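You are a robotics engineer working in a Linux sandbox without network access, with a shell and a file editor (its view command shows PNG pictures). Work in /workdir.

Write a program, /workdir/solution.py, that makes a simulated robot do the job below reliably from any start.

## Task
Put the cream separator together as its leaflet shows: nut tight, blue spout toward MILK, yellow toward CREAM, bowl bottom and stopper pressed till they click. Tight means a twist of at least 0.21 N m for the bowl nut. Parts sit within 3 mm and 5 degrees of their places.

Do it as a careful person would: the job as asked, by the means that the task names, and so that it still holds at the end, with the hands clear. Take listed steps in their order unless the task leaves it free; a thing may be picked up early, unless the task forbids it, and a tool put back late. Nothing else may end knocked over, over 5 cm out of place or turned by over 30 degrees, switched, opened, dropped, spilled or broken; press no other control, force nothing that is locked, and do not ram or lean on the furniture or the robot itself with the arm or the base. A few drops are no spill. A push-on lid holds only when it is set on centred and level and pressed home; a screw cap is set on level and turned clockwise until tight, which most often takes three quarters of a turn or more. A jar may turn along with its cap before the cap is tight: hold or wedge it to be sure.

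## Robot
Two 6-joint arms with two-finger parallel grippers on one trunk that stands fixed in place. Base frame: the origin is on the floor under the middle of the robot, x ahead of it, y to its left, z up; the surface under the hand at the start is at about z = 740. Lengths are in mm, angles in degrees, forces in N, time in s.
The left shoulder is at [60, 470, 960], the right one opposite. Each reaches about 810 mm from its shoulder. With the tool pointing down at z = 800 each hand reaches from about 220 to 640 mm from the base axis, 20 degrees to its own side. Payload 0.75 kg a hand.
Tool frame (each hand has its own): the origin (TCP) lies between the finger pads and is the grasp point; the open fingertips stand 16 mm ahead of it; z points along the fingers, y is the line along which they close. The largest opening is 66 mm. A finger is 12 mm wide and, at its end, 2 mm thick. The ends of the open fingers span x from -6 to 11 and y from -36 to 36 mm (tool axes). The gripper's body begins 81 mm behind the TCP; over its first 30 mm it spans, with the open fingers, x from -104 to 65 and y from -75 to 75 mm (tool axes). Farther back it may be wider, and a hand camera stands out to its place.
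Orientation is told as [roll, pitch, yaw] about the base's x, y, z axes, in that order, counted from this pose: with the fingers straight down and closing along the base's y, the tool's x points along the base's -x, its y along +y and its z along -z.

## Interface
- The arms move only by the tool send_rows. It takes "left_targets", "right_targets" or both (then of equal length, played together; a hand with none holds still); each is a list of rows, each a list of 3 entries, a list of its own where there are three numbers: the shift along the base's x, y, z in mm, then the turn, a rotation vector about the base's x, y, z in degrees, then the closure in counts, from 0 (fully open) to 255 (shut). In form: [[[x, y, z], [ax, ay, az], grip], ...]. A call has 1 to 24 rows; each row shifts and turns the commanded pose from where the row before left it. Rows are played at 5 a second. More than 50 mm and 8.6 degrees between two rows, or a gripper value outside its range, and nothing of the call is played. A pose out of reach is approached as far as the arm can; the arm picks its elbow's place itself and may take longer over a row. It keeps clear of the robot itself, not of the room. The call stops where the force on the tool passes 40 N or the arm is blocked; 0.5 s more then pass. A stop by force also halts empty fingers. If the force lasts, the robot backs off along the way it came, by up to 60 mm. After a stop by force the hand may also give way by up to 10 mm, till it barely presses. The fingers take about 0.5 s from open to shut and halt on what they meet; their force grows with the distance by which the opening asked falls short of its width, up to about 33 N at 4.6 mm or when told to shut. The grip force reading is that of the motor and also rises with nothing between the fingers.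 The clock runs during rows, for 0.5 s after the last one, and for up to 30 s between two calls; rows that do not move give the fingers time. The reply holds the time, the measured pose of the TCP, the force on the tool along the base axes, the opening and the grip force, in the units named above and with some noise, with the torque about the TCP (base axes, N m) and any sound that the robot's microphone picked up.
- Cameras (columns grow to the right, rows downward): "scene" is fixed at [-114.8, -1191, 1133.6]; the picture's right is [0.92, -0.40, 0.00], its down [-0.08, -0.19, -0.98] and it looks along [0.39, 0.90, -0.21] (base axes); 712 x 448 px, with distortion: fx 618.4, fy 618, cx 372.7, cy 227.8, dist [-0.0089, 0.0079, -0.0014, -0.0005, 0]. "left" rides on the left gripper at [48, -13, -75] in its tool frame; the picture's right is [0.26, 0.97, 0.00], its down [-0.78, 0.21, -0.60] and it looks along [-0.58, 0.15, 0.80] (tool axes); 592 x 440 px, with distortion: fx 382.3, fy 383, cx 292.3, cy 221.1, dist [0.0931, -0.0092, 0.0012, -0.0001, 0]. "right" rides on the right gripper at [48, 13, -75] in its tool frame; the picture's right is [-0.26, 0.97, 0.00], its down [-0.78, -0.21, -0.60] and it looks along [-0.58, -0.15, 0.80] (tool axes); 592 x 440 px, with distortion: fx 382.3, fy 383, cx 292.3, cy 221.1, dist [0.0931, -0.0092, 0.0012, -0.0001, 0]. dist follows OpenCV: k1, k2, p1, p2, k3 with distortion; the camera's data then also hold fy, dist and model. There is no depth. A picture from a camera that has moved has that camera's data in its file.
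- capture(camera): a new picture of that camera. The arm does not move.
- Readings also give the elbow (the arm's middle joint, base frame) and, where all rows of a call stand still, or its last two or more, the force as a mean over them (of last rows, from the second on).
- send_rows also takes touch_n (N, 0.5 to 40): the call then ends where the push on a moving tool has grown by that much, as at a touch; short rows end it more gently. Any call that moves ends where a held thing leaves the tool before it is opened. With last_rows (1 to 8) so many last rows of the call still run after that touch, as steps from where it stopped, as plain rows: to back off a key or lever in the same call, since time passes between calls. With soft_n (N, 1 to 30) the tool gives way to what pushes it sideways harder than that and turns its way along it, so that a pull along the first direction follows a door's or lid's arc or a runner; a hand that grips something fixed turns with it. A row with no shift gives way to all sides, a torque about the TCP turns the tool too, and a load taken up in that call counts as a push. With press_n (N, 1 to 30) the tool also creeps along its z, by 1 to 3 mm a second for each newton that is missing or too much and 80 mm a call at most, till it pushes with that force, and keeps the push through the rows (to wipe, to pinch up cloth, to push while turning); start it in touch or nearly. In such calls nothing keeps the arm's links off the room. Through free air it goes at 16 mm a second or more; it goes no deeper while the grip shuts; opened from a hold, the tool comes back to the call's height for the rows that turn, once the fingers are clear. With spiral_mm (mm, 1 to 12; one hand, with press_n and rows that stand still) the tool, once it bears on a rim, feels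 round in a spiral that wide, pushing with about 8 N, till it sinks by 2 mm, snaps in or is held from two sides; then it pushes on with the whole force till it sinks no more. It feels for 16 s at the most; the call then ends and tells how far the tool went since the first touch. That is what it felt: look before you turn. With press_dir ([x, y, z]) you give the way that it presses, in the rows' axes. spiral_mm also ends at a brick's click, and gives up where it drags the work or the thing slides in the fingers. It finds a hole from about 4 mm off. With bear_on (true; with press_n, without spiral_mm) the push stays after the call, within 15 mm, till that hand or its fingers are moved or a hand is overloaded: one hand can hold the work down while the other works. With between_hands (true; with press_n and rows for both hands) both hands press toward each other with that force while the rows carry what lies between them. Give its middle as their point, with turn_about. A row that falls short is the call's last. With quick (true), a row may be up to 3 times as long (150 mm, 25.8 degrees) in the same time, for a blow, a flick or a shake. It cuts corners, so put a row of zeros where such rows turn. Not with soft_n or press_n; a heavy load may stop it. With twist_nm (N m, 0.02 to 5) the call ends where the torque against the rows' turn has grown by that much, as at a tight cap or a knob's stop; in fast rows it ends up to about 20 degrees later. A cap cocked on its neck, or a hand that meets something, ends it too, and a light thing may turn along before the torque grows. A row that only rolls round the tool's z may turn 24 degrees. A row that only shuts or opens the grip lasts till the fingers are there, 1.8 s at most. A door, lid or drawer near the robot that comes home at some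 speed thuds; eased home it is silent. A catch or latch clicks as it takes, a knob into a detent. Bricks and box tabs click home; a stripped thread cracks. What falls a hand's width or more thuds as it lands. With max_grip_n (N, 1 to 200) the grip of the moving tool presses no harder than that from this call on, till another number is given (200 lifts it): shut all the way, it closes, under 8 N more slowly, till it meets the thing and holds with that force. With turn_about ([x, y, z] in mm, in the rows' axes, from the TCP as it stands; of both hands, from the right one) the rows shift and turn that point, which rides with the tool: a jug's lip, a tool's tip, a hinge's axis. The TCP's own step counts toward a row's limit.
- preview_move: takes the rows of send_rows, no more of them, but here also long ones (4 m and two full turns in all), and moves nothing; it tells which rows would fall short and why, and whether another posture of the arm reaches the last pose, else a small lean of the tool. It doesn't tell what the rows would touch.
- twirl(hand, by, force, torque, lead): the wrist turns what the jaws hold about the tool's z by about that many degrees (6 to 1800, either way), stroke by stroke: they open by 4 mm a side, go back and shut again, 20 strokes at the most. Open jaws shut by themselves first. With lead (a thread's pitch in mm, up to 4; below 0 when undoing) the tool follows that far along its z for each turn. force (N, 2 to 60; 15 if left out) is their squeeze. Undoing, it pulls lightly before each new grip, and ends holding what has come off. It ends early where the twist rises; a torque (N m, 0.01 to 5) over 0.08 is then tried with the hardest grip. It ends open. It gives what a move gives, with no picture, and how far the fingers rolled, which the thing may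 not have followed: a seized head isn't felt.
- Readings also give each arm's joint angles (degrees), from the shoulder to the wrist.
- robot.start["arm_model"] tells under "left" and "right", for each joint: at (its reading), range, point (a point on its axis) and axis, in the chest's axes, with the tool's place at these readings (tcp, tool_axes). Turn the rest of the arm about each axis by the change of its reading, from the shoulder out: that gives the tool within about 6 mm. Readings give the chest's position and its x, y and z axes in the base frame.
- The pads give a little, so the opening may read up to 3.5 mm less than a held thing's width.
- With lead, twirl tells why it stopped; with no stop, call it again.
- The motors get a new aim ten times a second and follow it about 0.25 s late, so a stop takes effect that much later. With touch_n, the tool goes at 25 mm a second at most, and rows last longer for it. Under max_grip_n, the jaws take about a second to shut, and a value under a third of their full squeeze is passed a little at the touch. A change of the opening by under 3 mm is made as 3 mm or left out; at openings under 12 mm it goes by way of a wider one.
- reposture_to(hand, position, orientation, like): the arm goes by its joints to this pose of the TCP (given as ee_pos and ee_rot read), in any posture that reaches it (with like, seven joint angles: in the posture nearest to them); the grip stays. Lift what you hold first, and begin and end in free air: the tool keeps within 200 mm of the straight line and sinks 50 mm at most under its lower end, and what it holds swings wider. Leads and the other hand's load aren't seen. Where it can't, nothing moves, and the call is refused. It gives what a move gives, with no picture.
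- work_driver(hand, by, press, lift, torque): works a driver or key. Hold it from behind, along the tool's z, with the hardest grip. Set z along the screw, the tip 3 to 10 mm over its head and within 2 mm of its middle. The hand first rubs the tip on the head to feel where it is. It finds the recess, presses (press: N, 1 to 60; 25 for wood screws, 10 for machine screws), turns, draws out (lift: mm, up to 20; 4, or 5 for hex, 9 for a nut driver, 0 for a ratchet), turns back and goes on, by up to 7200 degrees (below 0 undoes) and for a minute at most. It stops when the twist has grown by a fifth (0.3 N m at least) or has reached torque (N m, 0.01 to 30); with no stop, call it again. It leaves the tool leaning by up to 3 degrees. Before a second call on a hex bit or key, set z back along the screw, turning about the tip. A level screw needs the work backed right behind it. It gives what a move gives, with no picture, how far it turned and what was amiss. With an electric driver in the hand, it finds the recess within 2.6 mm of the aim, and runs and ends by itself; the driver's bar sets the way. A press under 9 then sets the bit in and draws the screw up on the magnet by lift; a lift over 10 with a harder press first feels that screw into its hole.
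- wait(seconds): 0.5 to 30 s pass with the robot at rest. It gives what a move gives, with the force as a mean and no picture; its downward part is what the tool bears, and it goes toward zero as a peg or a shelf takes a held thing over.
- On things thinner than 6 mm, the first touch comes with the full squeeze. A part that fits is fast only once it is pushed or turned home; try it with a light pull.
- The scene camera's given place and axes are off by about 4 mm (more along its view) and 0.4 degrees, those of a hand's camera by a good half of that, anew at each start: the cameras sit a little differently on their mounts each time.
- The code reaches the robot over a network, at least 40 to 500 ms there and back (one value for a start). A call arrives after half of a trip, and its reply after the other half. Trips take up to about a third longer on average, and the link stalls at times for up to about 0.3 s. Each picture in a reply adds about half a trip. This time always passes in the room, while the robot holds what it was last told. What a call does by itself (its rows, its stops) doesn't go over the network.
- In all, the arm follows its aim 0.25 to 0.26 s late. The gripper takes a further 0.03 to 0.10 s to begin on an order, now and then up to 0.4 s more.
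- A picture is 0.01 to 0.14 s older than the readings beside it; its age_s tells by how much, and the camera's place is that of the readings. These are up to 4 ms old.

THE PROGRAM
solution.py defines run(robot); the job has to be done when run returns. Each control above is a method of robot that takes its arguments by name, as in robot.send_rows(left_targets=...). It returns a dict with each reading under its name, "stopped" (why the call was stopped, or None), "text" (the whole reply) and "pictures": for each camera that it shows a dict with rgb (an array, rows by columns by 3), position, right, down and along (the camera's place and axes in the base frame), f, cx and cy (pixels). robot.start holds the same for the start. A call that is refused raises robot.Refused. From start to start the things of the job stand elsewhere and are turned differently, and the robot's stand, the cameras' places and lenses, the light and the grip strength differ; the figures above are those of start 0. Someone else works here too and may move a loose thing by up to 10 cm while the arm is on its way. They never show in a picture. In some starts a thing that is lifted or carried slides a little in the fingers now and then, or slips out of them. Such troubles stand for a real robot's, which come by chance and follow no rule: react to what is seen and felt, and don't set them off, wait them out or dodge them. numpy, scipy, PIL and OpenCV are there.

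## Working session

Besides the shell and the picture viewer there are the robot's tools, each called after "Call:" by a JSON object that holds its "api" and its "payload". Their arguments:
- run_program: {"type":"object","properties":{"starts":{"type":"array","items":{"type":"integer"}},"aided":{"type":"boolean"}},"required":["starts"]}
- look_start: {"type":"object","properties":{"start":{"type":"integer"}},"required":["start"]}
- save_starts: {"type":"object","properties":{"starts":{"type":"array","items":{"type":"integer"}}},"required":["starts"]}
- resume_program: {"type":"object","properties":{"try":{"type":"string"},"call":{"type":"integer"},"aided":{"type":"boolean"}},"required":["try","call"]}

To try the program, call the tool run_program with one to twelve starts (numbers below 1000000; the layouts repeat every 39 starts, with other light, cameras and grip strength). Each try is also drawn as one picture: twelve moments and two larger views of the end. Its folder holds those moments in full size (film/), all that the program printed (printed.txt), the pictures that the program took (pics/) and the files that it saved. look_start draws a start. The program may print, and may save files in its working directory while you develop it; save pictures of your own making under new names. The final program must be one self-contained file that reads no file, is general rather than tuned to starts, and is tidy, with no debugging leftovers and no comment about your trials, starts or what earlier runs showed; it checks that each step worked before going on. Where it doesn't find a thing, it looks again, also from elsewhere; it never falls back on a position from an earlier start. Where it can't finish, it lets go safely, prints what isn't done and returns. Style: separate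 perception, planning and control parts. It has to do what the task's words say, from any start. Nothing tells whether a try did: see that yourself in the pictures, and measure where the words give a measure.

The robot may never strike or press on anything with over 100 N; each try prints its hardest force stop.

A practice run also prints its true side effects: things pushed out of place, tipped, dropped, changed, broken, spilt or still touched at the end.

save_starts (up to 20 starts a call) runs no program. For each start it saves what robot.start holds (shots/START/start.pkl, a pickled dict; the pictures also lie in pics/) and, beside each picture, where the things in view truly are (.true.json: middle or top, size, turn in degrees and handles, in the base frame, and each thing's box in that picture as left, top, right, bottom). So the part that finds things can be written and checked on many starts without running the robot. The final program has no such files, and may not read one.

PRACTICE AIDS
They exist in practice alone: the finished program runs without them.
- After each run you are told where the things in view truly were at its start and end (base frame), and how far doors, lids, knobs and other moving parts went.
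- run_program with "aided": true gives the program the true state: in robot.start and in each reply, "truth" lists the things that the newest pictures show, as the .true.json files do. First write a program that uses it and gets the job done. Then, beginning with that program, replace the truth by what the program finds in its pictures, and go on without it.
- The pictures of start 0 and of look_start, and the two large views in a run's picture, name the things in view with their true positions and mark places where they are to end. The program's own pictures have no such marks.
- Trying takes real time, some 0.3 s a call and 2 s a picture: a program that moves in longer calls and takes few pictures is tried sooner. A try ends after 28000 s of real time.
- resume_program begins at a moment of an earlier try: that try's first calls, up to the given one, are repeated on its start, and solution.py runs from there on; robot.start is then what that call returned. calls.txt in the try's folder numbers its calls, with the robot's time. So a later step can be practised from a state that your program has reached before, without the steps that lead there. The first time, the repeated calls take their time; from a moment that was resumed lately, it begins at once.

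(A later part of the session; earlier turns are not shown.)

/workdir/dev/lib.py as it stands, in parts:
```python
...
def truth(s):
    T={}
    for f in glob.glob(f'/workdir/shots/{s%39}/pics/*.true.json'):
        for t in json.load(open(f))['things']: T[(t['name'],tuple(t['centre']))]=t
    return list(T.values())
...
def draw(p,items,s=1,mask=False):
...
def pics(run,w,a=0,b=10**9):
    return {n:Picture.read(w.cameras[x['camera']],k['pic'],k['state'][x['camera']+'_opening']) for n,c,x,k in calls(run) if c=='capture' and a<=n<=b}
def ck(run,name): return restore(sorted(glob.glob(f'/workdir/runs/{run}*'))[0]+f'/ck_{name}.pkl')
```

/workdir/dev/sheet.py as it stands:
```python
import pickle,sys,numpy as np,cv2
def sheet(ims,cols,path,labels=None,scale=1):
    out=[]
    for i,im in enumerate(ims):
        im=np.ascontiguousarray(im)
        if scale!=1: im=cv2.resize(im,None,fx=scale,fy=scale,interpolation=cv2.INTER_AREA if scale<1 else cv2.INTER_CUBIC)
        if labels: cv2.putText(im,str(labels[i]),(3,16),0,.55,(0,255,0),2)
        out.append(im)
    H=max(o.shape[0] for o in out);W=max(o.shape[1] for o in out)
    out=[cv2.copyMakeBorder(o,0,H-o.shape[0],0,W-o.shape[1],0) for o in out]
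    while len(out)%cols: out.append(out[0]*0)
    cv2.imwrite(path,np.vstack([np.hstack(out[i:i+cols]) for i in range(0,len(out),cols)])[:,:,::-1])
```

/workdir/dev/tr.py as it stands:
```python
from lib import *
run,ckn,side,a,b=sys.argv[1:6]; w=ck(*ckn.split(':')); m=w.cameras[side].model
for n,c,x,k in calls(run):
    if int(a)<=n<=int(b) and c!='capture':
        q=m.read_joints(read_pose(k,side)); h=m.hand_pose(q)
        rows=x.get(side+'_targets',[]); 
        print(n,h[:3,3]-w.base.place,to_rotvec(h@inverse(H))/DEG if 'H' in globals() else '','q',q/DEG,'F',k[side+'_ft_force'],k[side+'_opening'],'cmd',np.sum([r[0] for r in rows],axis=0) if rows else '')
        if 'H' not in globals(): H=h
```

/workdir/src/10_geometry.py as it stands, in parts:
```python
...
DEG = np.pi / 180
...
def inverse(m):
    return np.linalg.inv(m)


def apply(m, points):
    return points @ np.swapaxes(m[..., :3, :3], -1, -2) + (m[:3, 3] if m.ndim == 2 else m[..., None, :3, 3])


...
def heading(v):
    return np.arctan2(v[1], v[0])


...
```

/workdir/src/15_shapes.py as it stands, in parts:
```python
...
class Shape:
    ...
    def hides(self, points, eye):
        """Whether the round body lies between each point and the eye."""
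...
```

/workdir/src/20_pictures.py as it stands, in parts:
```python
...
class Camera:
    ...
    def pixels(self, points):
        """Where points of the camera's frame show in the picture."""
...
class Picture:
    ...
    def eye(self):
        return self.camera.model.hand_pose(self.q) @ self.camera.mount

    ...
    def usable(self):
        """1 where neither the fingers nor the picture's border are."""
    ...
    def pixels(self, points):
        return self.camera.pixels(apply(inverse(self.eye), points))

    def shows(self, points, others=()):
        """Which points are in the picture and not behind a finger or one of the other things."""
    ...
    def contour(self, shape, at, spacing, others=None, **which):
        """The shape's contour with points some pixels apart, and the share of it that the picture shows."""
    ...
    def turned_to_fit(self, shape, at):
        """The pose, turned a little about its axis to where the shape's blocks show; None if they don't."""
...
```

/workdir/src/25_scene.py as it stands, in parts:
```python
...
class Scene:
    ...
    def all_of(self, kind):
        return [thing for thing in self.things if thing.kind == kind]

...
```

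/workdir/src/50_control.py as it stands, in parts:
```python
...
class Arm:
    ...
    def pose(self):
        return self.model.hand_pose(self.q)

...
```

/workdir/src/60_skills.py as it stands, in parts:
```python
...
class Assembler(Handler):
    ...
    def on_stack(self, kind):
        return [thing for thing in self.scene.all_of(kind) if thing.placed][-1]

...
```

View /workdir/pics/ns.png

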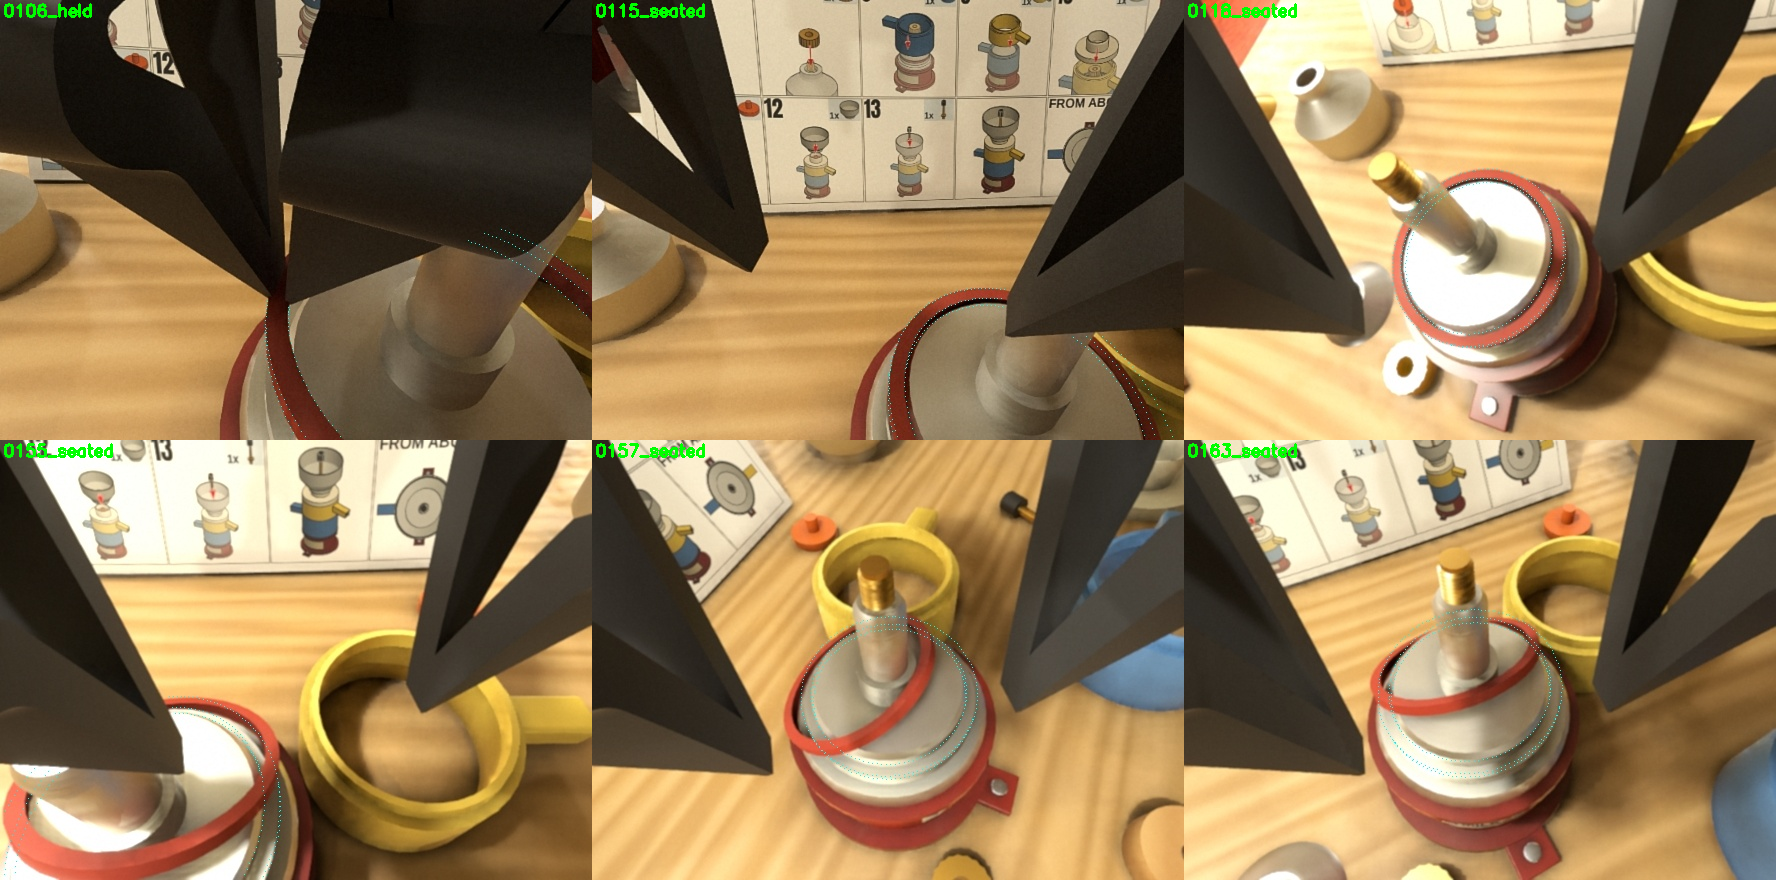

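```bash
cd /workdir && for s in 3 8 13 18 22 25 34; do echo == $s; awk '/==== rubber/,/==== first/' runs/025_start$s/notes.txt | grep -E "plan|entry|seated|push|TROUBLE|held" | tail -7| cut -c1-200; done; export OMP_NUM_THREADS=1; cd dev; python tr.py 025_start1 025_start1:step1 left 107 152
```

```text
== 3
[121] held scores=[0.66 0.63] moved=[ 0.12 -0.11 -0.29 -0.39 -0.13 -0.  ]
[131] plan direct=0.03 relay=False side=right tilt=0.00
[144] held scores=[0.62 0.44] moved=[ 1.48 -0.94 -2.95 -0.   -1.76  0.01]
[146] held scores=[0.59 0.55] moved=[ 0.18  0.06 -1.24 -0.63  0.44 -0.  ]
[151] held scores=[0.51 0.46] moved=[-0.11 -0.03  0.72  0.09 -0.72  0.  ]
[152] entry miss=[ 0.09  0.59  0.66  0.08 -0.12 -0.06] f=[-2.9 -1.7  0.2]
[160] seated support=0.75 share=0.25 off=[ 0.58  0.19 -0.24  0.74  0.71 -0.  ]
== 8
[107] held scores=[0.69 0.66] moved=[ 0.03 -0.02 -0.05  0.03  0.24 -0.  ]
[117] plan direct=0.45 relay=False side=right tilt=0.00
[132] held scores=[0.91 0.88] moved=[-0.31  1.49  0.06  0.08 -0.1  -0.  ]
[134] held scores=[0.8  0.77] moved=[ 0.02  0.05 -0.05  0.02 -0.04 -0.  ]
[139] held scores=[0.76 0.73] moved=[-0.01  0.01  0.02 -0.   -0.02  0.  ]
[144] entry miss=[ 1.77 -0.72  1.05  0.23 -0.4   0.12] f=[-1.2 -0.5  0.6]
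[154] seated support=0.81 share=0.54 off=[ 0.56  0.3  -0.12  0.2   0.   -0.  ]
== 13
[58] plan direct=0.10 relay=False side=left tilt=0.00
[69] held scores=[0.55 0.66] moved=[-0.33 -0.34  1.53 -0.48  0.88  0.  ]
[71] held scores=[0.7  0.67] moved=[ 0.06  0.05 -0.67 -0.25 -0.08  0.  ]
[76] held scores=[0.57 0.54] moved=[ 0.02  0.04 -0.13  0.52 -0.17 -0.  ]
[80] entry miss=[ 0.49 -0.31  0.06 -0.1  -0.1   0.09] f=[ 1.  -0.2  0.7]
[88] seated support=0.80 share=0.20 off=[ 0.09 -0.56 -0.12  0.05 -0.52  0.  ]
== 18
[101] held scores=[0.72 0.69] moved=[ 0.11 -0.17 -0.71 -0.94 -0.07 -0.  ]
[111] plan direct=0.02 relay=False side=right tilt=0.00
[124] held scores=[0.82 0.79] moved=[ 0.83 -0.72 -0.63  1.78  0.52 -0.01]
[126] held scores=[0.75 0.72] moved=[-0.02 -0.   -0.01 -0.16 -0.19  0.  ]
[131] held scores=[0.5  0.47] moved=[ 0.27  0.05 -0.06  0.05 -0.71 -0.  ]
[133] entry miss=[ 0.17 -0.7  -0.37 -0.17  0.04 -0.02] f=[-2.4 -2.1 -0.6]
[141] seated support=0.73 share=0.27 off=[ 0.37  0.39  0.55 -0.25  0.19  0.  ]
== 22
[105] push F=5 z=82.57 f=[0.3 0.7 4. ]
[106] push F=9 z=82.57 f=[ 0.9  1.5 12. ]
[116] push F=5 z=82.39 f=[1.4 0.1 8.7]
[117] push F=9 z=82.40 f=[ 2.1  2.6 15.2]
[129] push F=5 z=85.41 f=[1.  2.  0.1]
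[130] push F=9 z=79.72 f=[1.  1.3 1.9]
[135] seated support=0.83 share=0.17 off=[ 0.13  0.24 -1.54  0.83 -0.95  0.  ]
== 25
[98] plan direct=2.41 relay=False side=right tilt=10.00
[112] held scores=[0.7  0.67] moved=[-1.76 -2.06 -0.83  0.85  0.08 -0.  ]
[114] held scores=[0.61 0.59] moved=[ 0.05  0.02 -0.22  0.03 -0.38 -0.  ]
[119] held scores=[0.5  0.47] moved=[ 0.02  0.02 -0.1  -0.   -0.06 -0.  ]
[122] entry miss=[-0.6   0.67 -0.08 -0.17 -0.08  0.14] f=[ 4.2  3.  -0.9]
[132] seated support=0.75 share=0.22 off=[-0.3   0.2   0.95 -0.74  0.05  0.  ]
== 34
[86] plan direct=2.15 relay=False side=right tilt=10.00
[99] held scores=[0.74 0.71] moved=[-0.16 -0.44 -0.82  1.73  0.28 -0.01]
[101] held scores=[0.72 0.69] moved=[-0.04 -0.02  0.09 -0.09 -0.14  0.  ]
[106] held scores=[0.6  0.53] moved=[ 0.11  0.08 -0.13  0.1   0.14 -0.  ]
[111] entry miss=[ 1.51  1.13  1.47  0.38 -0.51 -0.  ] f=[ 2.6  3.1 -0.9]
[123] seated support=0.71 share=0.26 off=[-0.28 -0.1   0.08  0.5  -0.01  0.  ]
107 [13.02 38.59 97.11]  q [-56.25  53.35  45.54  13.14  71.15 -36.2 ] F [0.2, 0.2, 1.1] 3.0 cmd [-0.17 -0.14 -5.62]
108 [13.36 37.9  92.92] [-0.   -0.01 -0.07] q [-56.26  53.79  45.5   13.16  70.74 -36.21] F [-0.7, -1.3, 1.1] 3.0 cmd [ 3.04  1.62 -4.38]
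109 [12.93 38.01 91.62] [ 0.04  0.09 -0.07] q [-56.27  53.85  45.62  13.11  70.64 -36.23] F [1.8, -2.1, -1.0] 3.0 cmd [-0.24 -3.02 12.45]
110 [12.93 38.01 91.82] [ 0.04  0.09 -0.07] q [-56.27  53.84  45.6   13.11  70.67 -36.22] F [1.8, -3.3, 0.0] 13.0 cmd [0. 0. 0.]
111 [11.35 40.23 97.47] [0.37 0.4  0.11] q [-56.26  53.21  45.65  13.02  71.72 -36.22] F [2.4, -3.2, -1.3] 13.0 cmd [-3.4   1.26 13.29]
112 [  8.32  41.38 113.41] [-0.14  0.18 -0.02] q [-56.4   50.97  46.94  12.88  72.12 -36.14] F [4.7, -6.5, -0.6] 13.0 cmd [-3.89  0.67 13.13]
113 [  2.96  41.95 136.15] [-0.16  0.11 -0.18] q [-56.81  48.92  46.46  12.85  74.6  -36.  ] F [0.5, -1.2, -0.8] 13.0 cmd [-3.8   0.52 27.26]
114 [  5.93  47.39 138.32] [ 0.7  -0.02 -0.99] q [-56.42  48.58  46.67  13.18  75.18 -34.69] F [-2.0, 3.2, -1.3] 64.5 cmd [0. 0. 0.]
116 [-115.56  582.87  228.05] [ 0.25 14.72 33.93] q [ 12.19 -16.78 122.12   4.16  75.9    0.38] F [1.7, 1.3, 0.6] 65.6 cmd [-120.22  551.28   69.23]
117 [-116.85  582.53  227.75] [ 0.24 14.73 34.03] q [ 12.19 -17.02 122.39   4.15  75.88   0.28] F [2.5, 0.4, 0.2] 65.6 cmd 
119 [-117.37  582.62  227.65] [ 0.25 14.83 34.02] q [ 12.23 -17.04 122.43   4.16  75.95   0.33] F [1.0, 0.0, -0.3] 65.6 cmd 
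120 [-117.57  582.73  227.64] [ 0.28 14.81 33.82] q [ 12.26 -17.08 122.47   4.16  75.94   0.55] F [0.6, -0.6, 0.2] 0.0 cmd [0. 0. 0.]
121 [ 37.59  13.87 123.65] [ -4.17  -4.23 -41.55] q [-51.86  54.47  39.46  -0.09  67.61  12.99] F [-4.2, 6.0, 0.2] 0.0 cmd [ 154.43 -574.75 -103.02]
122 [ 38.44  15.73 101.2 ] [ -3.52  -4.14 -41.56] q [-51.86  55.44  41.78   0.36  64.71  13.13] F [0.7, -1.4, 2.7] 0.0 cmd [  0.75   5.15 -28.09]
123 [39.21 16.65 93.27] [ -3.72  -4.25 -41.57] q [-51.7   55.52  43.19   0.11  63.05  13.47] F [0.0, -1.1, 0.1] 0.0 cmd [-0.11 -0.07 -7.01]
124 [40.79 19.51 85.55] [ -3.69  -3.83 -41.01] q [-51.39  55.93  43.8   -0.04  62.38  13.28] F [-2.6, 2.6, -0.5] 0.0 cmd [-0.36 -0.3  -6.15]
125 [40.03 23.63 81.01] [ -3.13  -2.94 -40.61] q [-51.24  56.12  44.09   0.11  62.93  12.94] F [-0.1, 2.5, 1.6] 0.0 cmd [-1.73  5.07 -5.92]
126 [40.05 31.35 68.81] [ -2.23  -1.41 -40.14] q [-50.8   56.87  44.62   0.15  63.39  12.89] F [2.0, 1.8, 2.4] 0.0 cmd [ -3.16   7.07 -15.89]
127 [40.15 31.96 68.08] [ -2.09  -1.1  -39.9 ] q [-50.76  57.14  44.16   0.19  63.88  12.64] F [-2.3, 2.7, -0.3] 0.0 cmd [ 7.73 -1.13 16.26]
128 [40.27 19.02 98.06] [ -3.72  -3.68 -41.17] q [-51.41  55.43  42.33  -0.11  64.47  13.3 ] F [0.0, -0.2, -2.2] 0.0 cmd [ -2.18 -16.33  43.11]
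129 [ 39.75  17.13 125.49] [ -3.96  -4.16 -41.34] q [-51.57  54.18  39.61   0.03  67.92  13.05] F [1.1, -0.6, -1.8] 0.0 cmd [-0.68  0.87 26.38]
130 [ 48.89  23.64 128.44] [ -3.9   -4.59 -40.06] q [-50.68  53.92  39.62   0.38  67.81  12.6 ] F [2.6, 0.2, -2.4] 65.6 cmd [0. 0. 0.]
131 [-117.34  585.67  228.61] [ 0.32 14.91 34.31] q [ 12.81 -16.88 122.1    4.26  76.21   0.59] F [2.0, 0.5, 1.1] 65.9 cmd [-156.21  576.07   80.77]
132 [-117.77  585.55  228.3 ] [ 0.33 15.01 34.3 ] q [ 12.81 -16.88 122.16   4.27  76.25   0.59] F [2.8, 1.3, -0.3] 65.9 cmd 
133 [-118.59  585.32  228.1 ] [ 0.34 15.11 34.3 ] q [ 12.8  -16.96 122.27   4.27  76.31   0.59] F [2.7, -0.2, 0.3] 65.9 cmd 
134 [-118.69  585.32  228.1 ] [ 0.34 15.11 34.3 ] q [ 12.8  -16.98 122.29   4.27  76.31   0.6 ] F [2.1, 0.2, 0.0] 65.9 cmd 
135 [-118.79  585.32  228.1 ] [ 0.34 15.11 34.3 ] q [ 12.81 -17.   122.3    4.27  76.32   0.6 ] F [1.5, 0.1, 0.1] 65.9 cmd 
136 [-118.89  585.21  228.1 ] [ 0.34 15.11 34.3 ] q [ 12.79 -17.02 122.32   4.27  76.32   0.58] F [2.3, -0.1, 0.2] 65.9 cmd 
137 [-118.99  585.21  228.  ] [ 0.34 15.11 34.3 ] q [ 12.8  -17.04 122.36   4.27  76.3    0.59] F [1.5, 0.5, 0.7] 65.9 cmd 
138 [-119.09  585.21  228.  ] [ 0.34 15.11 34.3 ] q [ 12.8  -17.05 122.37   4.27  76.3    0.59] F [2.2, 0.7, 0.0] 65.9 cmd 
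139 [-119.29  585.11  228.  ] [ 0.34 15.11 34.3 ] q [ 12.79 -17.1  122.41   4.27  76.31   0.58] F [2.0, 0.5, 0.8] 65.9 cmd 
140 [-119.39  585.1   228.  ] [ 0.34 15.11 34.3 ] q [ 12.8  -17.12 122.43   4.27  76.31   0.59] F [2.3, 0.4, -0.1] 65.9 cmd 
141 [-119.46  585.09  228.02] [ 0.24 15.11 34.29] q [ 12.88 -17.13 122.44   4.17  76.31   0.69] F [1.4, -0.7, 0.0] 65.9 cmd 
142 [-119.46  585.09  228.02] [ 0.24 15.11 34.29] q [ 12.88 -17.13 122.44   4.17  76.31   0.69] F [1.3, 0.3, -0.3] 65.9 cmd 
143 [-119.56  585.09  228.02] [ 0.24 15.11 34.29] q [ 12.88 -17.15 122.46   4.17  76.31   0.7 ] F [1.1, 0.0, 0.1] 65.9 cmd 
144 [-119.66  585.08  228.12] [ 0.24 15.11 34.29] q [ 12.89 -17.18 122.46   4.17  76.34   0.7 ] F [1.0, 0.3, -0.2] 65.9 cmd 
145 [-119.75  585.08  228.12] [ 0.24 15.11 34.29] q [ 12.89 -17.2  122.47   4.17  76.34   0.71] F [0.9, -0.1, -0.7] 65.9 cmd 
146 [-119.75  585.08  228.12] [ 0.24 15.11 34.29] q [ 12.89 -17.2  122.47   4.17  76.34   0.71] F [0.0, 0.1, -0.1] 65.9 cmd 
147 [-119.75  585.28  228.12] [ 0.22 15.12 34.39] q [ 12.94 -17.18 122.46   4.16  76.34   0.66] F [1.8, -0.1, -0.5] 65.9 cmd 
148 [-119.75  585.28  228.22] [ 0.22 15.12 34.38] q [ 12.94 -17.19 122.45   4.16  76.36   0.66] F [1.1, 0.2, -1.1] 65.9 cmd 
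149 [-119.75  585.28  228.22] [ 0.22 15.12 34.38] q [ 12.94 -17.19 122.45   4.16  76.36   0.66] F [0.9, 0.2, 0.2] 65.9 cmd 
150 [-119.85  585.28  228.22] [ 0.22 15.12 34.38] q [ 12.94 -17.21 122.46   4.16  76.36   0.66] F [1.3, 0.6, 0.4] 65.9 cmd 
151 [-119.85  585.28  228.22] [ 0.22 15.12 34.38] q [ 12.94 -17.21 122.46   4.16  76.36   0.66] F [0.4, -0.6, 0.8] 65.9 cmd 
152 [-119.85  585.28  228.22] [ 0.22 15.12 34.38] q [ 12.94 -17.21 122.46   4.16  76.36   0.66] F [0.8, 0.7, -0.9] 65.9 cmd 
```

```bash
cd /workdir && awk '/==== second/,/==== third/' runs/025_start8/notes.txt | cut -c1-200 | head -60; echo; awk '/==== blue/,/==== yellow/' runs/025_start13/notes.txt | cut -c1-200 | head -60
```

```text
[211] ==== second steel disc 
[211] plan direct=4.11 relay=0.87 side=left tilt=30.00
[211] move kind=disc start=[439.55 347.58 739.99] to=[344.07  42.35 740.  ] side=left cost=0.00
[214] before grip there=True fresh=True s=0.68 share=0.90 off=[-0.05 -0.06 -0.01 -0.08  0.09 -0.  ] votes=0.00
[217] before grip there=True fresh=True s=0.67 share=0.92 off=[-0.02 -0.09  0.01 -0.01 -0.04  0.  ] votes=0.00
[221] at grip miss=[-0.09 -0.24 -0.06 -0.22  0.13  0.03]
[222] closed miss=[ 0.02 -0.33 -0.06 -0.21  0.13 -0.17] opening=25.40 width=27 f=[-0.9  0.   1.5]
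[224] held scores=[0.72 0.69] moved=[ 0.32 -0.42 -0.04  0.02 -0.15 -0.  ]
[225] reply stopped=stopped in row 11 (left hand): the held thing left the tool; the commanded pose is now the measured one
[225] TROUBLE why=the left arm: stopped in row 11 (left hand): the held thing left the tool; the commanded pose is now the measured one
[232] seated support=None share=None off=None
[234] seated support=0.57 share=0.75 off=[ 0.1   0.83 -6.68 -0.96 -0.81  0.  ]
[237] seated support=0.64 share=0.76 off=[ 0.59  0.16 -6.28  0.56 -1.41  0.  ]
[237] plan direct=0.68 relay=False side=right tilt=10.00
[239] before grip there=True fresh=True s=0.63 share=0.61 off=[ 0.01  0.01 -0.03  0.    0.   -0.  ] votes=0.00
[242] before grip there=True fresh=True s=0.63 share=0.61 off=[-0.06  0.12 -0.1  -0.04  0.13 -0.  ] votes=0.00
[246] at grip miss=[ 0.23 -0.49 -0.49 -0.02 -0.15 -0.08]
[247] closed miss=[-1.58 -0.19 -0.4  -0.12  0.19 -0.03] opening=25.80 width=27 f=[-1.1 -0.8  5.6]
[252] held scores=[0.76 0.73] moved=[-0.77  1.34 -0.15  0.91  0.75  0.01]
[254] held scores=[0.76 0.73] moved=[ 0.    0.   -0.01 -0.04  0.01  0.  ]
[255] down z=168.00 miss=[0.03 0.55 2.2  0.05 0.15 0.02] f=[4.8 5.3 0.4]
[256] down z=141.00 miss=[ 0.29 -0.13 -0.62 -0.06 -0.15  0.17] f=[ 5.4  5.8 -0.1]
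[257] held scores=[0.73 0.7 ] moved=[ 0.    0.    0.03  0.05 -0.05  0.  ]
[260] entry miss=[ 0.01  0.15  0.87 -0.26  0.13  0.19] f=[ 0.2 -0.8 -1.9]
[261] in miss=[ 1.12  0.84  1.45  0.29 -0.46  0.2 ] f=[ 5.6  5.3 -0.2]
[262] in miss=[-0.28 -0.25  0.42  0.09  0.1  -0.14] f=[-4.4 -4.  -1.2]
[263] in miss=[-0.37  0.83 20.57 -0.13  0.15 -0.2 ] f=[-2.5 -3.   1.4]
[264] in miss=[ 0.04  0.81 10.89  0.05 -0.27 -0.01] f=[0.9 1.2 1. ]
[265] in miss=[-0.28  0.98  1.3   0.18 -0.27  0.05] f=[-1.4 -1.7  0.6]
[266] in miss=[-0.79 -0.1  -1.62  0.01  0.13  0.19] f=[-3.1 -3.3 -1.1]
[273] seated support=0.58 share=0.67 off=[ 0.25 -0.71 -5.35 -1.25 -0.85  0.  ]
[275] seated support=0.66 share=0.75 off=[ 0.64  0.3  -5.82  2.13  0.19 -0.  ]
[275] TROUBLE why=the part doesn't show in its seat
[277] seated support=0.68 share=0.76 off=[ 0.73  0.27 -6.09  1.59 -0.67  0.  ]
[279] seated support=0.64 share=0.77 off=[ 0.24 -0.08 -6.25 -0.71 -1.32  0.  ]
[279] plan direct=0.68 relay=False side=right tilt=10.00
[281] before grip there=True fresh=True s=0.61 share=0.62 off=[ 0.01  0.01 -0.02  0.01 -0.    0.  ] votes=0.00
[284] before grip there=True fresh=True s=0.61 share=0.64 off=[-0.05  0.12 -0.2   0.09  0.18  0.  ] votes=0.00
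[288] at grip miss=[ 0.4  -0.42 -0.71 -0.01  0.07 -0.4 ]
[289] closed miss=[-1.58  0.59 -0.51 -0.   -0.07 -0.23] opening=25.80 width=27 f=[ 5.   4.6 -0.4]
[294] held scores=[0.77 0.74] moved=[-1.7   0.72 -0.23  0.3   0.45 -0.  ]
[296] held scores=[0.77 0.74] moved=[ 0.    0.   -0.    0.02 -0.01 -0.  ]
[297] down z=168.00 miss=[-0.1  -0.48 -1.16 -0.12  0.06  0.13] f=[1.8 1.5 2. ]
[298] down z=141.00 miss=[ 0.38 -0.02  1.86  0.11 -0.13 -0.04] f=[0.5 1.1 1.5]
[299] held scores=[0.75 0.72] moved=[-0.01 -0.01  0.02 -0.02  0.   -0.  ]
[300] entry miss=[-0.01 -0.66  0.17  0.01 -0.06  0.02] f=[0.9 0.8 0.5]
[301] in miss=[ 0.07  0.18 -0.93  0.08 -0.12 -0.13] f=[1.  0.1 2.1]
[302] in miss=[-0.63 -0.15 18.31 -0.37  0.12 -0.08] f=[-2.9 -2.6 -0.2]
[303] in miss=[-0.26  0.39 11.64 -0.09  0.13  0.11] f=[-0.5 -0.1  1.5]
[304] in miss=[-0.26  0.52  6.35 -0.03  0.2   0.2 ] f=[0.2 0.3 1.2]
[305] in miss=[-0.29  0.46  2.75  0.05  0.13  0.07] f=[0.2 0.6 0.4]
[306] in miss=[-0.21  0.18  0.32 -0.08 -0.02  0.03] f=[0.6 1.8 1.9]
[313] seated support=0.51 share=0.64 off=[ 0.19  0.19 -6.3   0.61 -1.91  0.  ]
[315] seated support=0.68 share=0.78 off=[ 0.67 -0.09 -5.49  1.53 -1.08  0.  ]
[315] TROUBLE why=the part doesn't show in its seat
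[317] seated support=0.64 share=0.77 off=[ 0.45  0.07 -5.45  2.22  0.09 -0.  ]
[319] seated support=0.62 share=0.79 off=[-0.23 -0.35 -5.79 -0.53 -1.7   0.  ]
[319] plan direct=0.68 relay=False side=right tilt=10.00
[321] before grip there=True fresh=True s=0.60 share=0.68 off=[ 0.02  0.02 -0.05  0.02  0.    0.  ] votes=0.00
[324] before grip there=True fresh=True s=0.60 share=0.69 off=[-0.11 -0.01 -0.24  0.09  0.13  0.  ] votes=0.00

[1026] ==== blue spout 
[1026] plan direct=1.59 relay=False side=right tilt=0.00
[1029] before grip there=True fresh=True s=0.68 share=0.73 off=[-0.01 -0.45 -0.15 -0.33  0.14  0.  ] votes=0.64
[1032] before grip there=True fresh=True s=0.69 share=0.52 off=[-0.11 -0.03 -0.14 -0.17  0.22  0.  ] votes=0.64
[1035] at grip miss=[-0.4   0.48  0.83  0.04  0.15 -0.1 ]
[1036] closed miss=[-0.06  0.95  0.45  0.26  0.15 -0.21] opening=2.60 width=3.80 f=[0.6 0.3 7.9]
[1038] held scores=[0.59 0.56] moved=[ 1.   -1.77  0.3  -0.18  0.49 -0.  ]
[1041] held scores=[0.64 0.61] moved=[ 0.26  0.53  0.72  0.55 -0.28 -0.  ]
[1042] down z=168.00 miss=[-0.02  1.66  2.06  0.22 -0.09  0.08] f=[ 2.5  4.  -0.2]
[1043] down z=141.00 miss=[ 0.17  1.48 -0.42 -0.    0.12  0.04] f=[5.3 7.6 0.6]
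[1044] down z=119.00 miss=[ 1.65 -0.09  2.86  0.02 -0.38  0.05] f=[3.9 6.3 0.3]
[1045] down z=97.00 miss=[ 0.49 -0.2   1.17 -0.01 -0.18  0.15] f=[1.  0.6 0.5]
[1046] down z=75.00 miss=[ 0.34  0.28  0.06  0.12 -0.08 -0.11] f=[ 1.   1.1 -0.2]
[1047] held scores=[0.45 0.42] moved=[ 0.25 -0.24 -0.25 -0.26 -0.18 -0.  ]
[1048] entry miss=[-0.67  0.43 -0.52 -0.08  0.1  -0.18] f=[ 2.1  3.3 -2.3]
[1049] in miss=[-0.93  0.68 -0.88  0.    0.15 -0.06] f=[-0.1  0.4 -0.3]
[1050] in miss=[ 0.31  1.42  0.33  0.33 -0.11 -0.11] f=[1.  4.1 9.6]
[1057] seated support=0.69 share=0.59 off=[-0.9  -0.68  0.34  0.11 -0.07  0.  ]
[1057] nozzle heading=False
[1060] seated support=0.68 share=0.65 off=[-0.4  -0.25 -0.58  0.04  0.16 -0.  ]
[1060] nozzle heading=95.33
[1060] misfit share=0.92 off=[-0.37 -0.17 -0.59  0.05  0.16  4.58]
[1060] TROUBLE why=the part stands askew in its seat
[1062] seated support=0.69 share=0.67 off=[ 0.21 -0.01 -0.07 -0.03  0.05  0.  ]
[1062] nozzle heading=95.30
[1062] plan direct=inf relay=None side=None tilt=None
[1062] TROUBLE why=no arm can bring the part to its place
[1063] plan direct=inf relay=None side=None tilt=None
[1063] TROUBLE why=no arm can bring the part to its place
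[1064] plan direct=inf relay=None side=None tilt=None
[1064] TROUBLE why=no arm can bring the part to its place
[1065] plan direct=inf relay=None side=None tilt=None
[1065] TROUBLE why=no arm can bring the part to its place
[1066] plan direct=inf relay=None side=None tilt=None
[1066] TROUBLE why=no arm can bring the part to its place
[1067] plan direct=inf relay=None side=None tilt=None
[1067] TROUBLE why=no arm can bring the part to its place
```

```bash
cd /workdir && for s in 3 18 22 34; do echo == $s; awk '/==== blue/,0' runs/025_start$s/notes.txt | grep -E "====|misfit|nozzle|TROUBLE|plan|push|before grip.*votes=[^0]|reply" | cut -c1-170; done
```

```text
== 3
[1958] ==== blue spout 
[1958] plan direct=0.84 relay=False side=right tilt=0.00
[1963] before grip there=True fresh=True s=0.73 share=0.27 off=[ 0.09  0.17 -0.26  0.26  0.01 -0.  ] votes=1.09
[1969] held nozzle off=[ 0.44  1.39  0.55  2.06  0.25 -0.5 ]
[1972] held nozzle off=[ 0.16 -0.42  0.67 -0.32 -0.04  0.5 ]
[1989] nozzle heading=90.36
[1991] nozzle heading=91.50
[1991] misfit share=0.30 off=[-0.26 -0.71  0.12  0.03  0.07  1.5 ]
[1991] ==== yellow spout 
[1991] plan direct=0.08 relay=False side=right tilt=0.00
[1993] before grip there=True fresh=True s=0.73 share=0.46 off=[ 0.19  0.14 -0.06  0.23 -0.16  0.  ] votes=1.18
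[1996] before grip there=True fresh=True s=0.72 share=0.26 off=[ 0.08  0.21 -0.16  0.28 -0.01  0.  ] votes=1.38
[2002] held nozzle off=[-1.18  1.73  1.62  2.05 -0.19 -1.5 ]
[2019] nozzle heading=-85.86
[2019] misfit share=0.83 off=[-0.55 -0.04  0.35  0.11 -0.18  4.14]
[2019] TROUBLE why=the part stands askew in its seat
[2021] nozzle heading=-85.77
[2021] plan direct=0.09 relay=False side=right tilt=0.00
[2032] reply stopped=stopped in row 1 (right hand): the held thing left the tool; the commanded pose is now the measured one
[2032] TROUBLE why=the right arm: stopped in row 1 (right hand): the held thing left the tool; the commanded pose is now the measured one
[2039] nozzle heading=-83.27
[2039] plan direct=0.08 relay=False side=right tilt=0.00
[2054] held nozzle off=[ 1.54  2.27  1.75  2.38  0.16 -1.5 ]
[2056] held nozzle off=[-0.1   0.11  0.23  0.06  0.04  0.  ]
[2060] held nozzle off=[-0.04  0.28  0.25  0.29 -0.02  0.  ]
[2070] nozzle heading=-90.08
[2070] misfit share=0.47 off=[-0.18  1.4   0.15  0.43  0.05 -0.08]
[2070] ==== float chamber 
[2070] plan direct=0.00 relay=False side=right tilt=0.00
[2099] misfit share=0.24 off=[-0.66 -0.32  0.16  0.06 -0.07 -0.03]
[2099] ==== float 
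[2099] plan direct=0.84 relay=False side=right tilt=10.00
[2128] misfit share=0.15 off=[-0.46  0.02  0.63  0.3  -0.31 -0.06]
[2128] ==== milk can 
[2128] plan direct=0.82 relay=False side=right tilt=10.00
[2160] misfit share=0.48 off=[ 1.17  0.86  1.01  0.18 -0.12 -1.31]
[2160] ==== stopper 
[2160] plan direct=0.15 relay=False side=left tilt=50.00
[2199] push F=8 z=292.50 f=[ 2.3  1.8 13.5]
[2200] reply heard=snap
[2200] push F=14 z=291.45 f=[ 3.4  3.3 16.2]
== 18
[848] ==== blue spout 
[848] plan direct=0.78 relay=False side=right tilt=0.00
[853] before grip there=True fresh=True s=0.69 share=0.26 off=[-0.07  0.1   0.1   0.23 -0.03  0.  ] votes=1.03
[859] held nozzle off=[-0.06  1.79  0.81  2.1  -0.49  0.99]
[862] held nozzle off=[ 0.08 -0.48  0.47 -0.34  0.1   0.5 ]
[880] nozzle heading=89.97
[880] misfit share=0.38 off=[-1.14  0.03 -1.99  0.12  0.93  0.72]
[880] ==== yellow spout 
[880] plan direct=0.06 relay=False side=right tilt=0.00
[883] before grip there=True fresh=True s=0.75 share=0.45 off=[ 0.1  -0.04  0.13  0.2  -0.13  0.  ] votes=1.31
[886] before grip there=True fresh=True s=0.75 share=0.29 off=[-0.29 -0.   -0.46  0.31  0.02 -0.  ] votes=1.43
[892] held nozzle off=[-0.21  1.33  1.38  2.21 -0.3  -2.5 ]
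[910] nozzle heading=-88.19
[910] misfit share=0.51 off=[ 0.14 -0.01  0.13  0.06 -0.69  2.56]
[910] ==== float chamber 
[910] plan direct=0.28 relay=False side=right tilt=5.00
[937] misfit share=0.32 off=[-0.86 -0.45 -0.1   0.05 -0.06 -0.28]
[937] ==== float 
[937] plan direct=3.38 relay=False side=right tilt=20.00
[967] misfit share=0.59 off=[ 1.68 -0.54  0.51  0.28 -0.19 -0.07]
[967] ==== milk can 
[967] plan direct=0.47 relay=False side=right tilt=5.00
[997] misfit share=0.36 off=[ 0.38 -1.02  0.95  0.15 -0.16 -2.34]
[997] ==== stopper 
[997] plan direct=0.52 relay=False side=right tilt=45.00
[1010] reply stopped=stopped in row 13 (right hand): the held thing left the tool; the commanded pose is now the measured one
[1010] TROUBLE why=the right arm: stopped in row 13 (right hand): the held thing left the tool; the commanded pose is now the measured one
[1047] plan direct=1.15 relay=False side=right tilt=50.00
[1089] push F=8 z=292.50 f=[ 1.5  1.8 10.7]
[1090] reply heard=snap
[1090] push F=14 z=291.62 f=[ 3.1  5.  18.5]
== 22
[554] ==== blue spout 
[578] plan direct=1.22 relay=False side=right tilt=0.00
[584] before grip there=True fresh=True s=0.63 share=0.26 off=[-0.03  0.17 -0.23  0.34 -0.    0.  ] votes=1.06
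[592] held nozzle off=[ 1.65  2.66  1.7   2.7   0.11 -2.04]
[595] held nozzle off=[ 0.23 -0.37  0.72 -0.28 -0.13  0.  ]
[601] held nozzle off=[ 0.33 -0.01  0.16  0.08 -0.16 -0.  ]
[614] nozzle heading=88.52
[614] misfit share=0.17 off=[-0.47 -0.17  0.32 -0.11 -0.44 -0.73]
[614] ==== yellow spout 
[614] plan direct=0.05 relay=False side=right tilt=0.00
[617] before grip there=True fresh=True s=0.71 share=0.44 off=[ 0.19  0.07 -0.01  0.29 -0.11  0.  ] votes=1.47
[620] before grip there=True fresh=True s=0.63 share=0.26 off=[-0.02  0.04 -0.04  0.29  0.07 -0.  ] votes=1.55
[629] held nozzle off=[ 1.17  1.88  1.79  2.34  0.02 -4.03]
[631] held nozzle off=[-0.03  0.24  0.32  0.34  0.15  1.5 ]
[635] held nozzle off=[-0.11  0.19  0.43  0.11 -0.04  0.  ]
[647] nozzle heading=-90.69
[647] misfit share=0.30 off=[-0.18 -0.88 -0.18  0.4   0.09  0.06]
[647] ==== float chamber 
[647] plan direct=0.00 relay=False side=right tilt=0.00
[676] misfit share=0.15 off=[-0.44 -0.16  0.14 -0.03 -0.08 -0.14]
[676] ==== float 
[676] plan direct=1.78 relay=False side=right tilt=10.00
[706] misfit share=0.56 off=[-0.3   1.65  0.42  0.15 -0.37 -0.49]
[706] ==== milk can 
[706] plan direct=0.00 relay=False side=right tilt=0.00
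[734] misfit share=0.80 off=[ 1.57  1.83  0.93  0.37 -0.18 -0.28]
[734] TROUBLE why=the part stands askew in its seat
[736] plan direct=0.01 relay=False side=right tilt=0.00
[767] misfit share=0.62 off=[ 0.17  1.85  0.92  0.37 -0.18 -0.47]
[767] ==== stopper 
[767] plan direct=0.29 relay=False side=left tilt=50.00
[807] reply heard=snap
[807] push F=8 z=291.59 f=[ 4.6  4.6 12. ]
== 34
[1254] ==== blue spout 
[1254] plan direct=1.26 relay=False side=right tilt=5.00
[1256] before grip there=True fresh=True s=0.75 share=0.47 off=[-0.17  0.14  0.18  0.16  0.2  -0.  ] votes=1.85
[1259] before grip there=True fresh=True s=0.70 share=0.28 off=[ 0.1   0.23 -0.1   0.21  0.06 -0.  ] votes=2.11
[1265] held nozzle off=[-0.05  0.81  1.49  2.08  0.4  -1.5 ]
[1268] held nozzle off=[ 0.22 -0.54  0.74 -0.4   0.04  3.  ]
[1274] held nozzle off=[ 0.86  0.35 -1.34  0.15 -1.   -0.  ]
[1288] nozzle heading=91.75
[1288] misfit share=0.35 off=[ 0.09 -0.71 -0.25 -0.08 -0.37  1.75]
[1288] ==== yellow spout 
[1288] plan direct=0.04 relay=False side=right tilt=0.00
[1291] before grip there=True fresh=True s=0.74 share=0.46 off=[-0.25  0.08  0.31  0.15 -0.12  0.  ] votes=3.70
[1294] before grip there=True fresh=True s=0.74 share=0.28 off=[ 0.02 -0.16 -0.03  0.28  0.02 -0.  ] votes=3.74
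[1300] held nozzle off=[ 1.75  1.4   1.09  2.05 -0.16 -5.  ]
[1302] held nozzle off=[0.07 0.31 0.18 0.44 0.09 2.  ]
[1306] held nozzle off=[ 0.07  0.22  0.13  0.28 -0.06  1.  ]
[1316] nozzle heading=-91.79
[1316] misfit share=0.49 off=[-0.81  1.24  0.08  0.39  0.24 -1.79]
[1316] ==== float chamber 
[1316] plan direct=0.00 relay=False side=right tilt=0.00
[1328] reply stopped=stopped in row 5 (right hand): the held thing left the tool; the commanded pose is now the measured one
[1328] TROUBLE why=the right arm: stopped in row 5 (right hand): the held thing left the tool; the commanded pose is now the measured one
[1341] plan direct=0.00 relay=False side=right tilt=0.00
[1367] misfit share=0.35 off=[-0.62  0.84  0.31 -0.04 -0.13 -0.25]
[1367] ==== float 
[1367] plan direct=0.09 relay=False side=right tilt=0.00
[1398] misfit share=0.31 off=[ 0.83  0.41  0.52  0.24 -0.52  0.05]
[1398] ==== milk can 
[1398] plan direct=0.91 relay=False side=right tilt=10.00
[1427] misfit share=1.25 off=[ 2.76  2.52  1.    0.1  -0.06 -1.44]
[1427] TROUBLE why=the part stands askew in its seat
[1429] plan direct=0.26 relay=False side=right tilt=5.00
[1456] misfit share=0.42 off=[ 0.53  1.14  0.91  0.13 -0.08 -1.24]
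[1456] ==== stopper 
[1490] plan direct=0.80 relay=False side=right tilt=50.00
[1529] push F=8 z=292.84 f=[ 2.2  1.5 13. ]
[1530] reply heard=snap
[1530] push F=14 z=292.33 f=[ 3.8  2.1 16. ]
```

View /workdir/runs/025_start34/film.png

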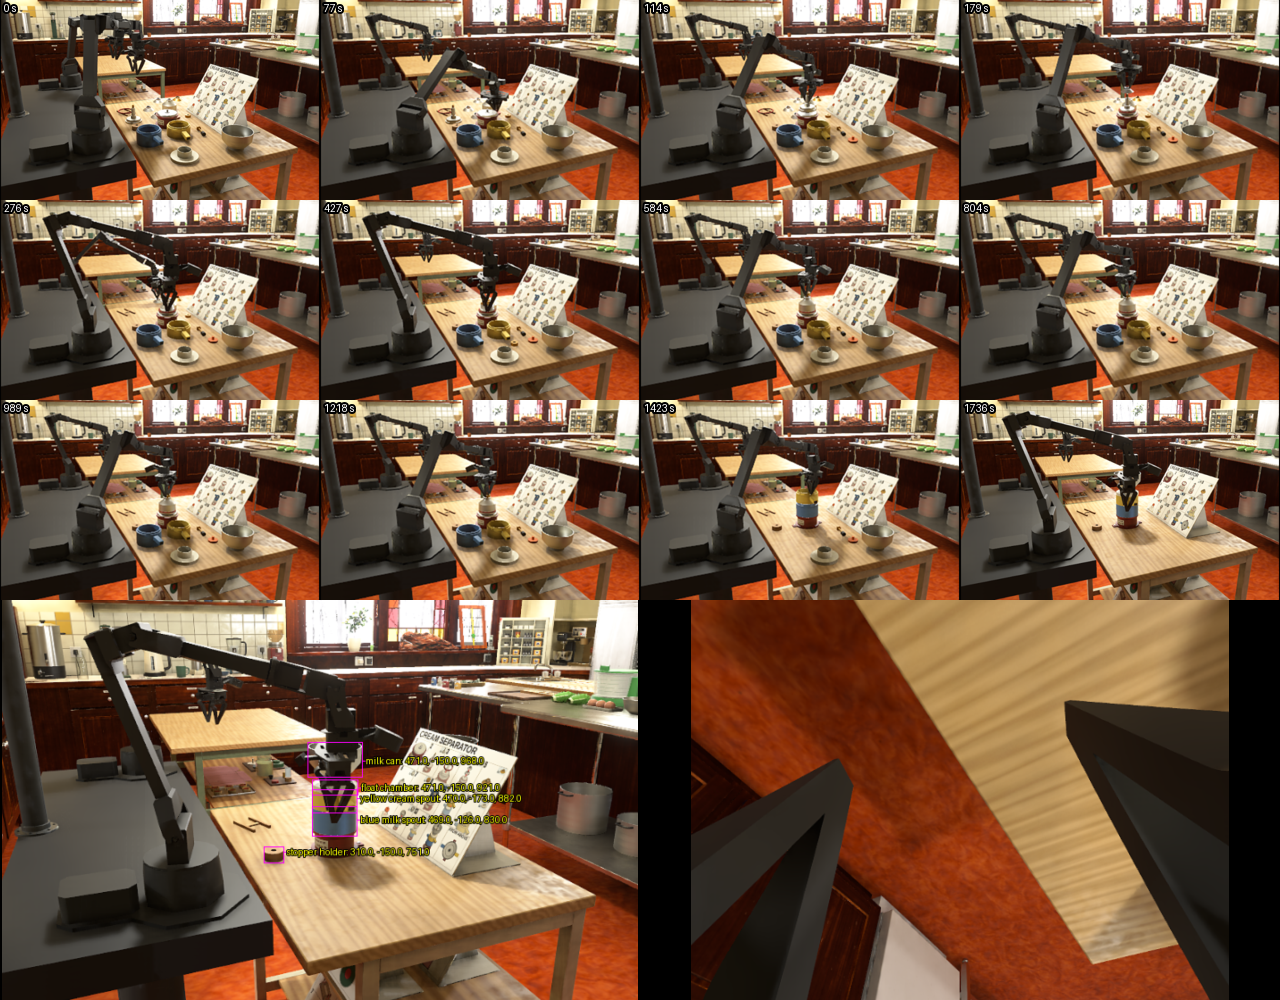

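```bash
cd /workdir/dev && export OMP_NUM_THREADS=1 && cat > t27.py <<'EOF'
from lib import *
out=[];lab=[]
for run,n0,n1 in (('025_start18',892,1097),):
    w=ck(run,'step13'); P=pics(run,w,n0,n1)
    y=w.on_stack('yellow'); print(y.pose[:3,3]-w.base.place, heading(y.pose[:3,0])/DEG, w.milk/DEG)
    for n,p in P.items():
        pts,dirs,share=p.contour(y.shape,y.pose,3,(),rims=False)
        if len(pts)<20: continue
        t=p.turned_to_fit(y.shape,y.pose)
        print(n,len(pts),share,None if t is None else heading(t[:3,0])/DEG)
        if t is not None and n>=905:
            im=draw(p,[(y.shape,t)],3); c=p.pixels(apply(t,np.array([[78.,0,30]])))[0]*3; c=(np.array(im.shape[1::-1])-c).astype(int)
            im=np.pad(im,((200,200),(200,200),(0,0))); out.append(im[c[1]:c[1]+400,c[0]:c[0]+400]); lab.append(f'{n} {heading(t[:3,0])/DEG:.1f}')
sheet(out[:12],4,'/workdir/pics/a.png',lab[:12],1)
EOF
python t27.py
```

```text
[  0.12  -0.07 116.  ] -88.19372865248806 89.2499974955218
894 80 1.0 None
898 91 0.8666666666666667 -86.69372865248805
910 87 1.0 -88.69372865248806
1019 36 0.8181818181818182 -90.69372865248806
1021 43 1.0 None/workdir/src/20_pictures.py:156: RuntimeWarning: Mean of empty slice.
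  return points[seen], directions[seen], seen.mean()
numpy/_core/_methods.py:144: RuntimeWarning: invalid value encountered in scalar divide
  ret = ret.dtype.type(ret / rcount)
```

View /workdir/pics/a.png

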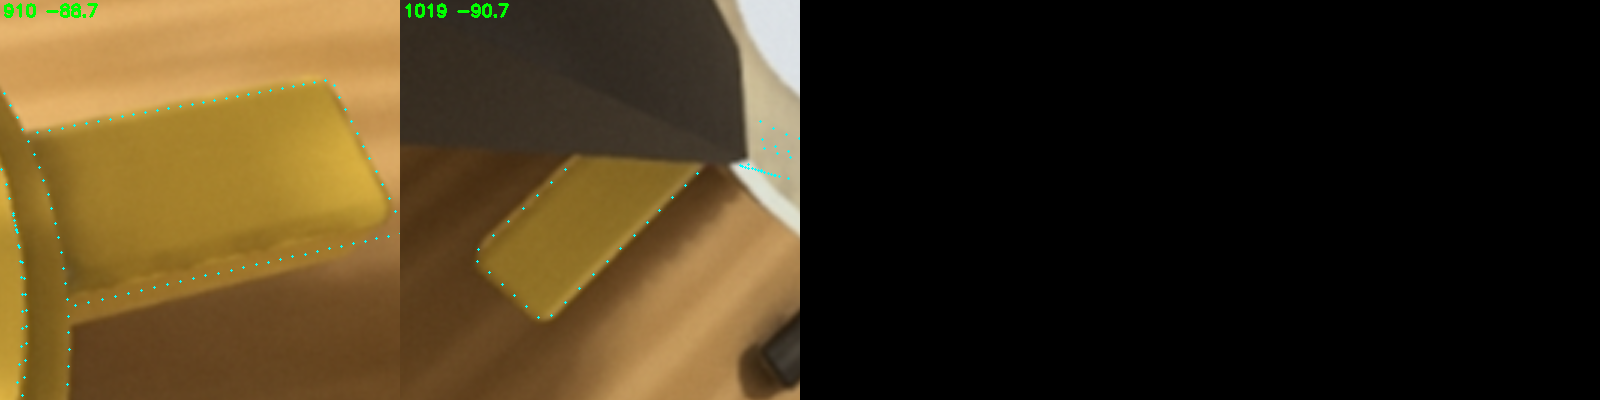

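```bash
cd /workdir/dev && export OMP_NUM_THREADS=1 && cat > t28.py <<'EOF'
from lib import *
import warnings; warnings.simplefilter('ignore')
data=[]
for s in (1,3,8,13,18,22,25,34):
    run=f'025_start{s}'; 
    if s==1: run='025_start1'
    w=ck(run,'step1'); P=pics(run,w,0,420)
    T={t['name']:t for t in truth(s)}
    for kind,name in (('blue','blue milk spout'),('yellow','yellow cream spout')):
        y=w.scene.all_of(kind)[0]
        t=T[name]; print(s,kind,heading(y.pose[:3,0])/DEG,{k:v for k,v in t.items() if k in('turn','yaw','turned','turn_deg')} or t, w.milk/DEG)
        for n,p in P.items():
            c=apply(y.pose,np.array([[80.,0,30],[102,10,30],[102,-10,30]]))
            if p.shows(c,[o for o in w.scene.things if o is not y]).all() and not y.shape.hides(apply(inverse(y.pose),c),apply(inverse(y.pose),p.eye[:3,3])).any():
                e=apply(inverse(y.pose),p.eye[:3,3])-[80,0,30]
                data.append((s,kind,n,y.pose,e,p.eye,p.rgb.astype(np.uint8),p.camera.focal,p.camera.centre,p.camera.distortion,p.usable.astype(np.uint8)))
pickle.dump(data,open('/tmp/noz.pkl','wb')); print(len(data))
EOF
python t28.py
```

```text
1 blue -92.25000125510022 {'yaw': 87.0} 90.74999749552184
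1 yellow -87.75 {'yaw': -88.0} 90.74999749552184
3 blue -74.25000065248294 {'yaw': 105.0} 89.99999749552182
3 yellow -95.24999990656656 {'yaw': -94.0} 89.99999749552182
8 blue -90.74999995000891 {'yaw': 89.0} 89.99999749552182
8 yellow -77.9999994870258 {'yaw': -78.0} 89.99999749552182
13 blue -100.50000000000001 {'yaw': 79.0} 90.74999749552184
13 yellow 146.25 {'yaw': 147.0} 90.74999749552184
18 blue -93.7500000870527 {'yaw': 86.0} 89.2499974955218
18 yellow -90.75000004302203 {'yaw': -91.0} 89.2499974955218
22 blue -90.00000000000001 {'yaw': 90.0} 89.2499974955218
22 yellow -84.00000000000003 {'yaw': -83.0} 89.2499974955218
25 blue -89.24999992096825 {'yaw': 90.0} 89.99999749552182
25 yellow -107.25 {'yaw': -106.0} 89.99999749552182
34 blue -78.74999998676122 {'yaw': 101.0} 89.99999749552182
34 yellow -90.00000000000001 {'yaw': -90.0} 89.99999749552182
55
```

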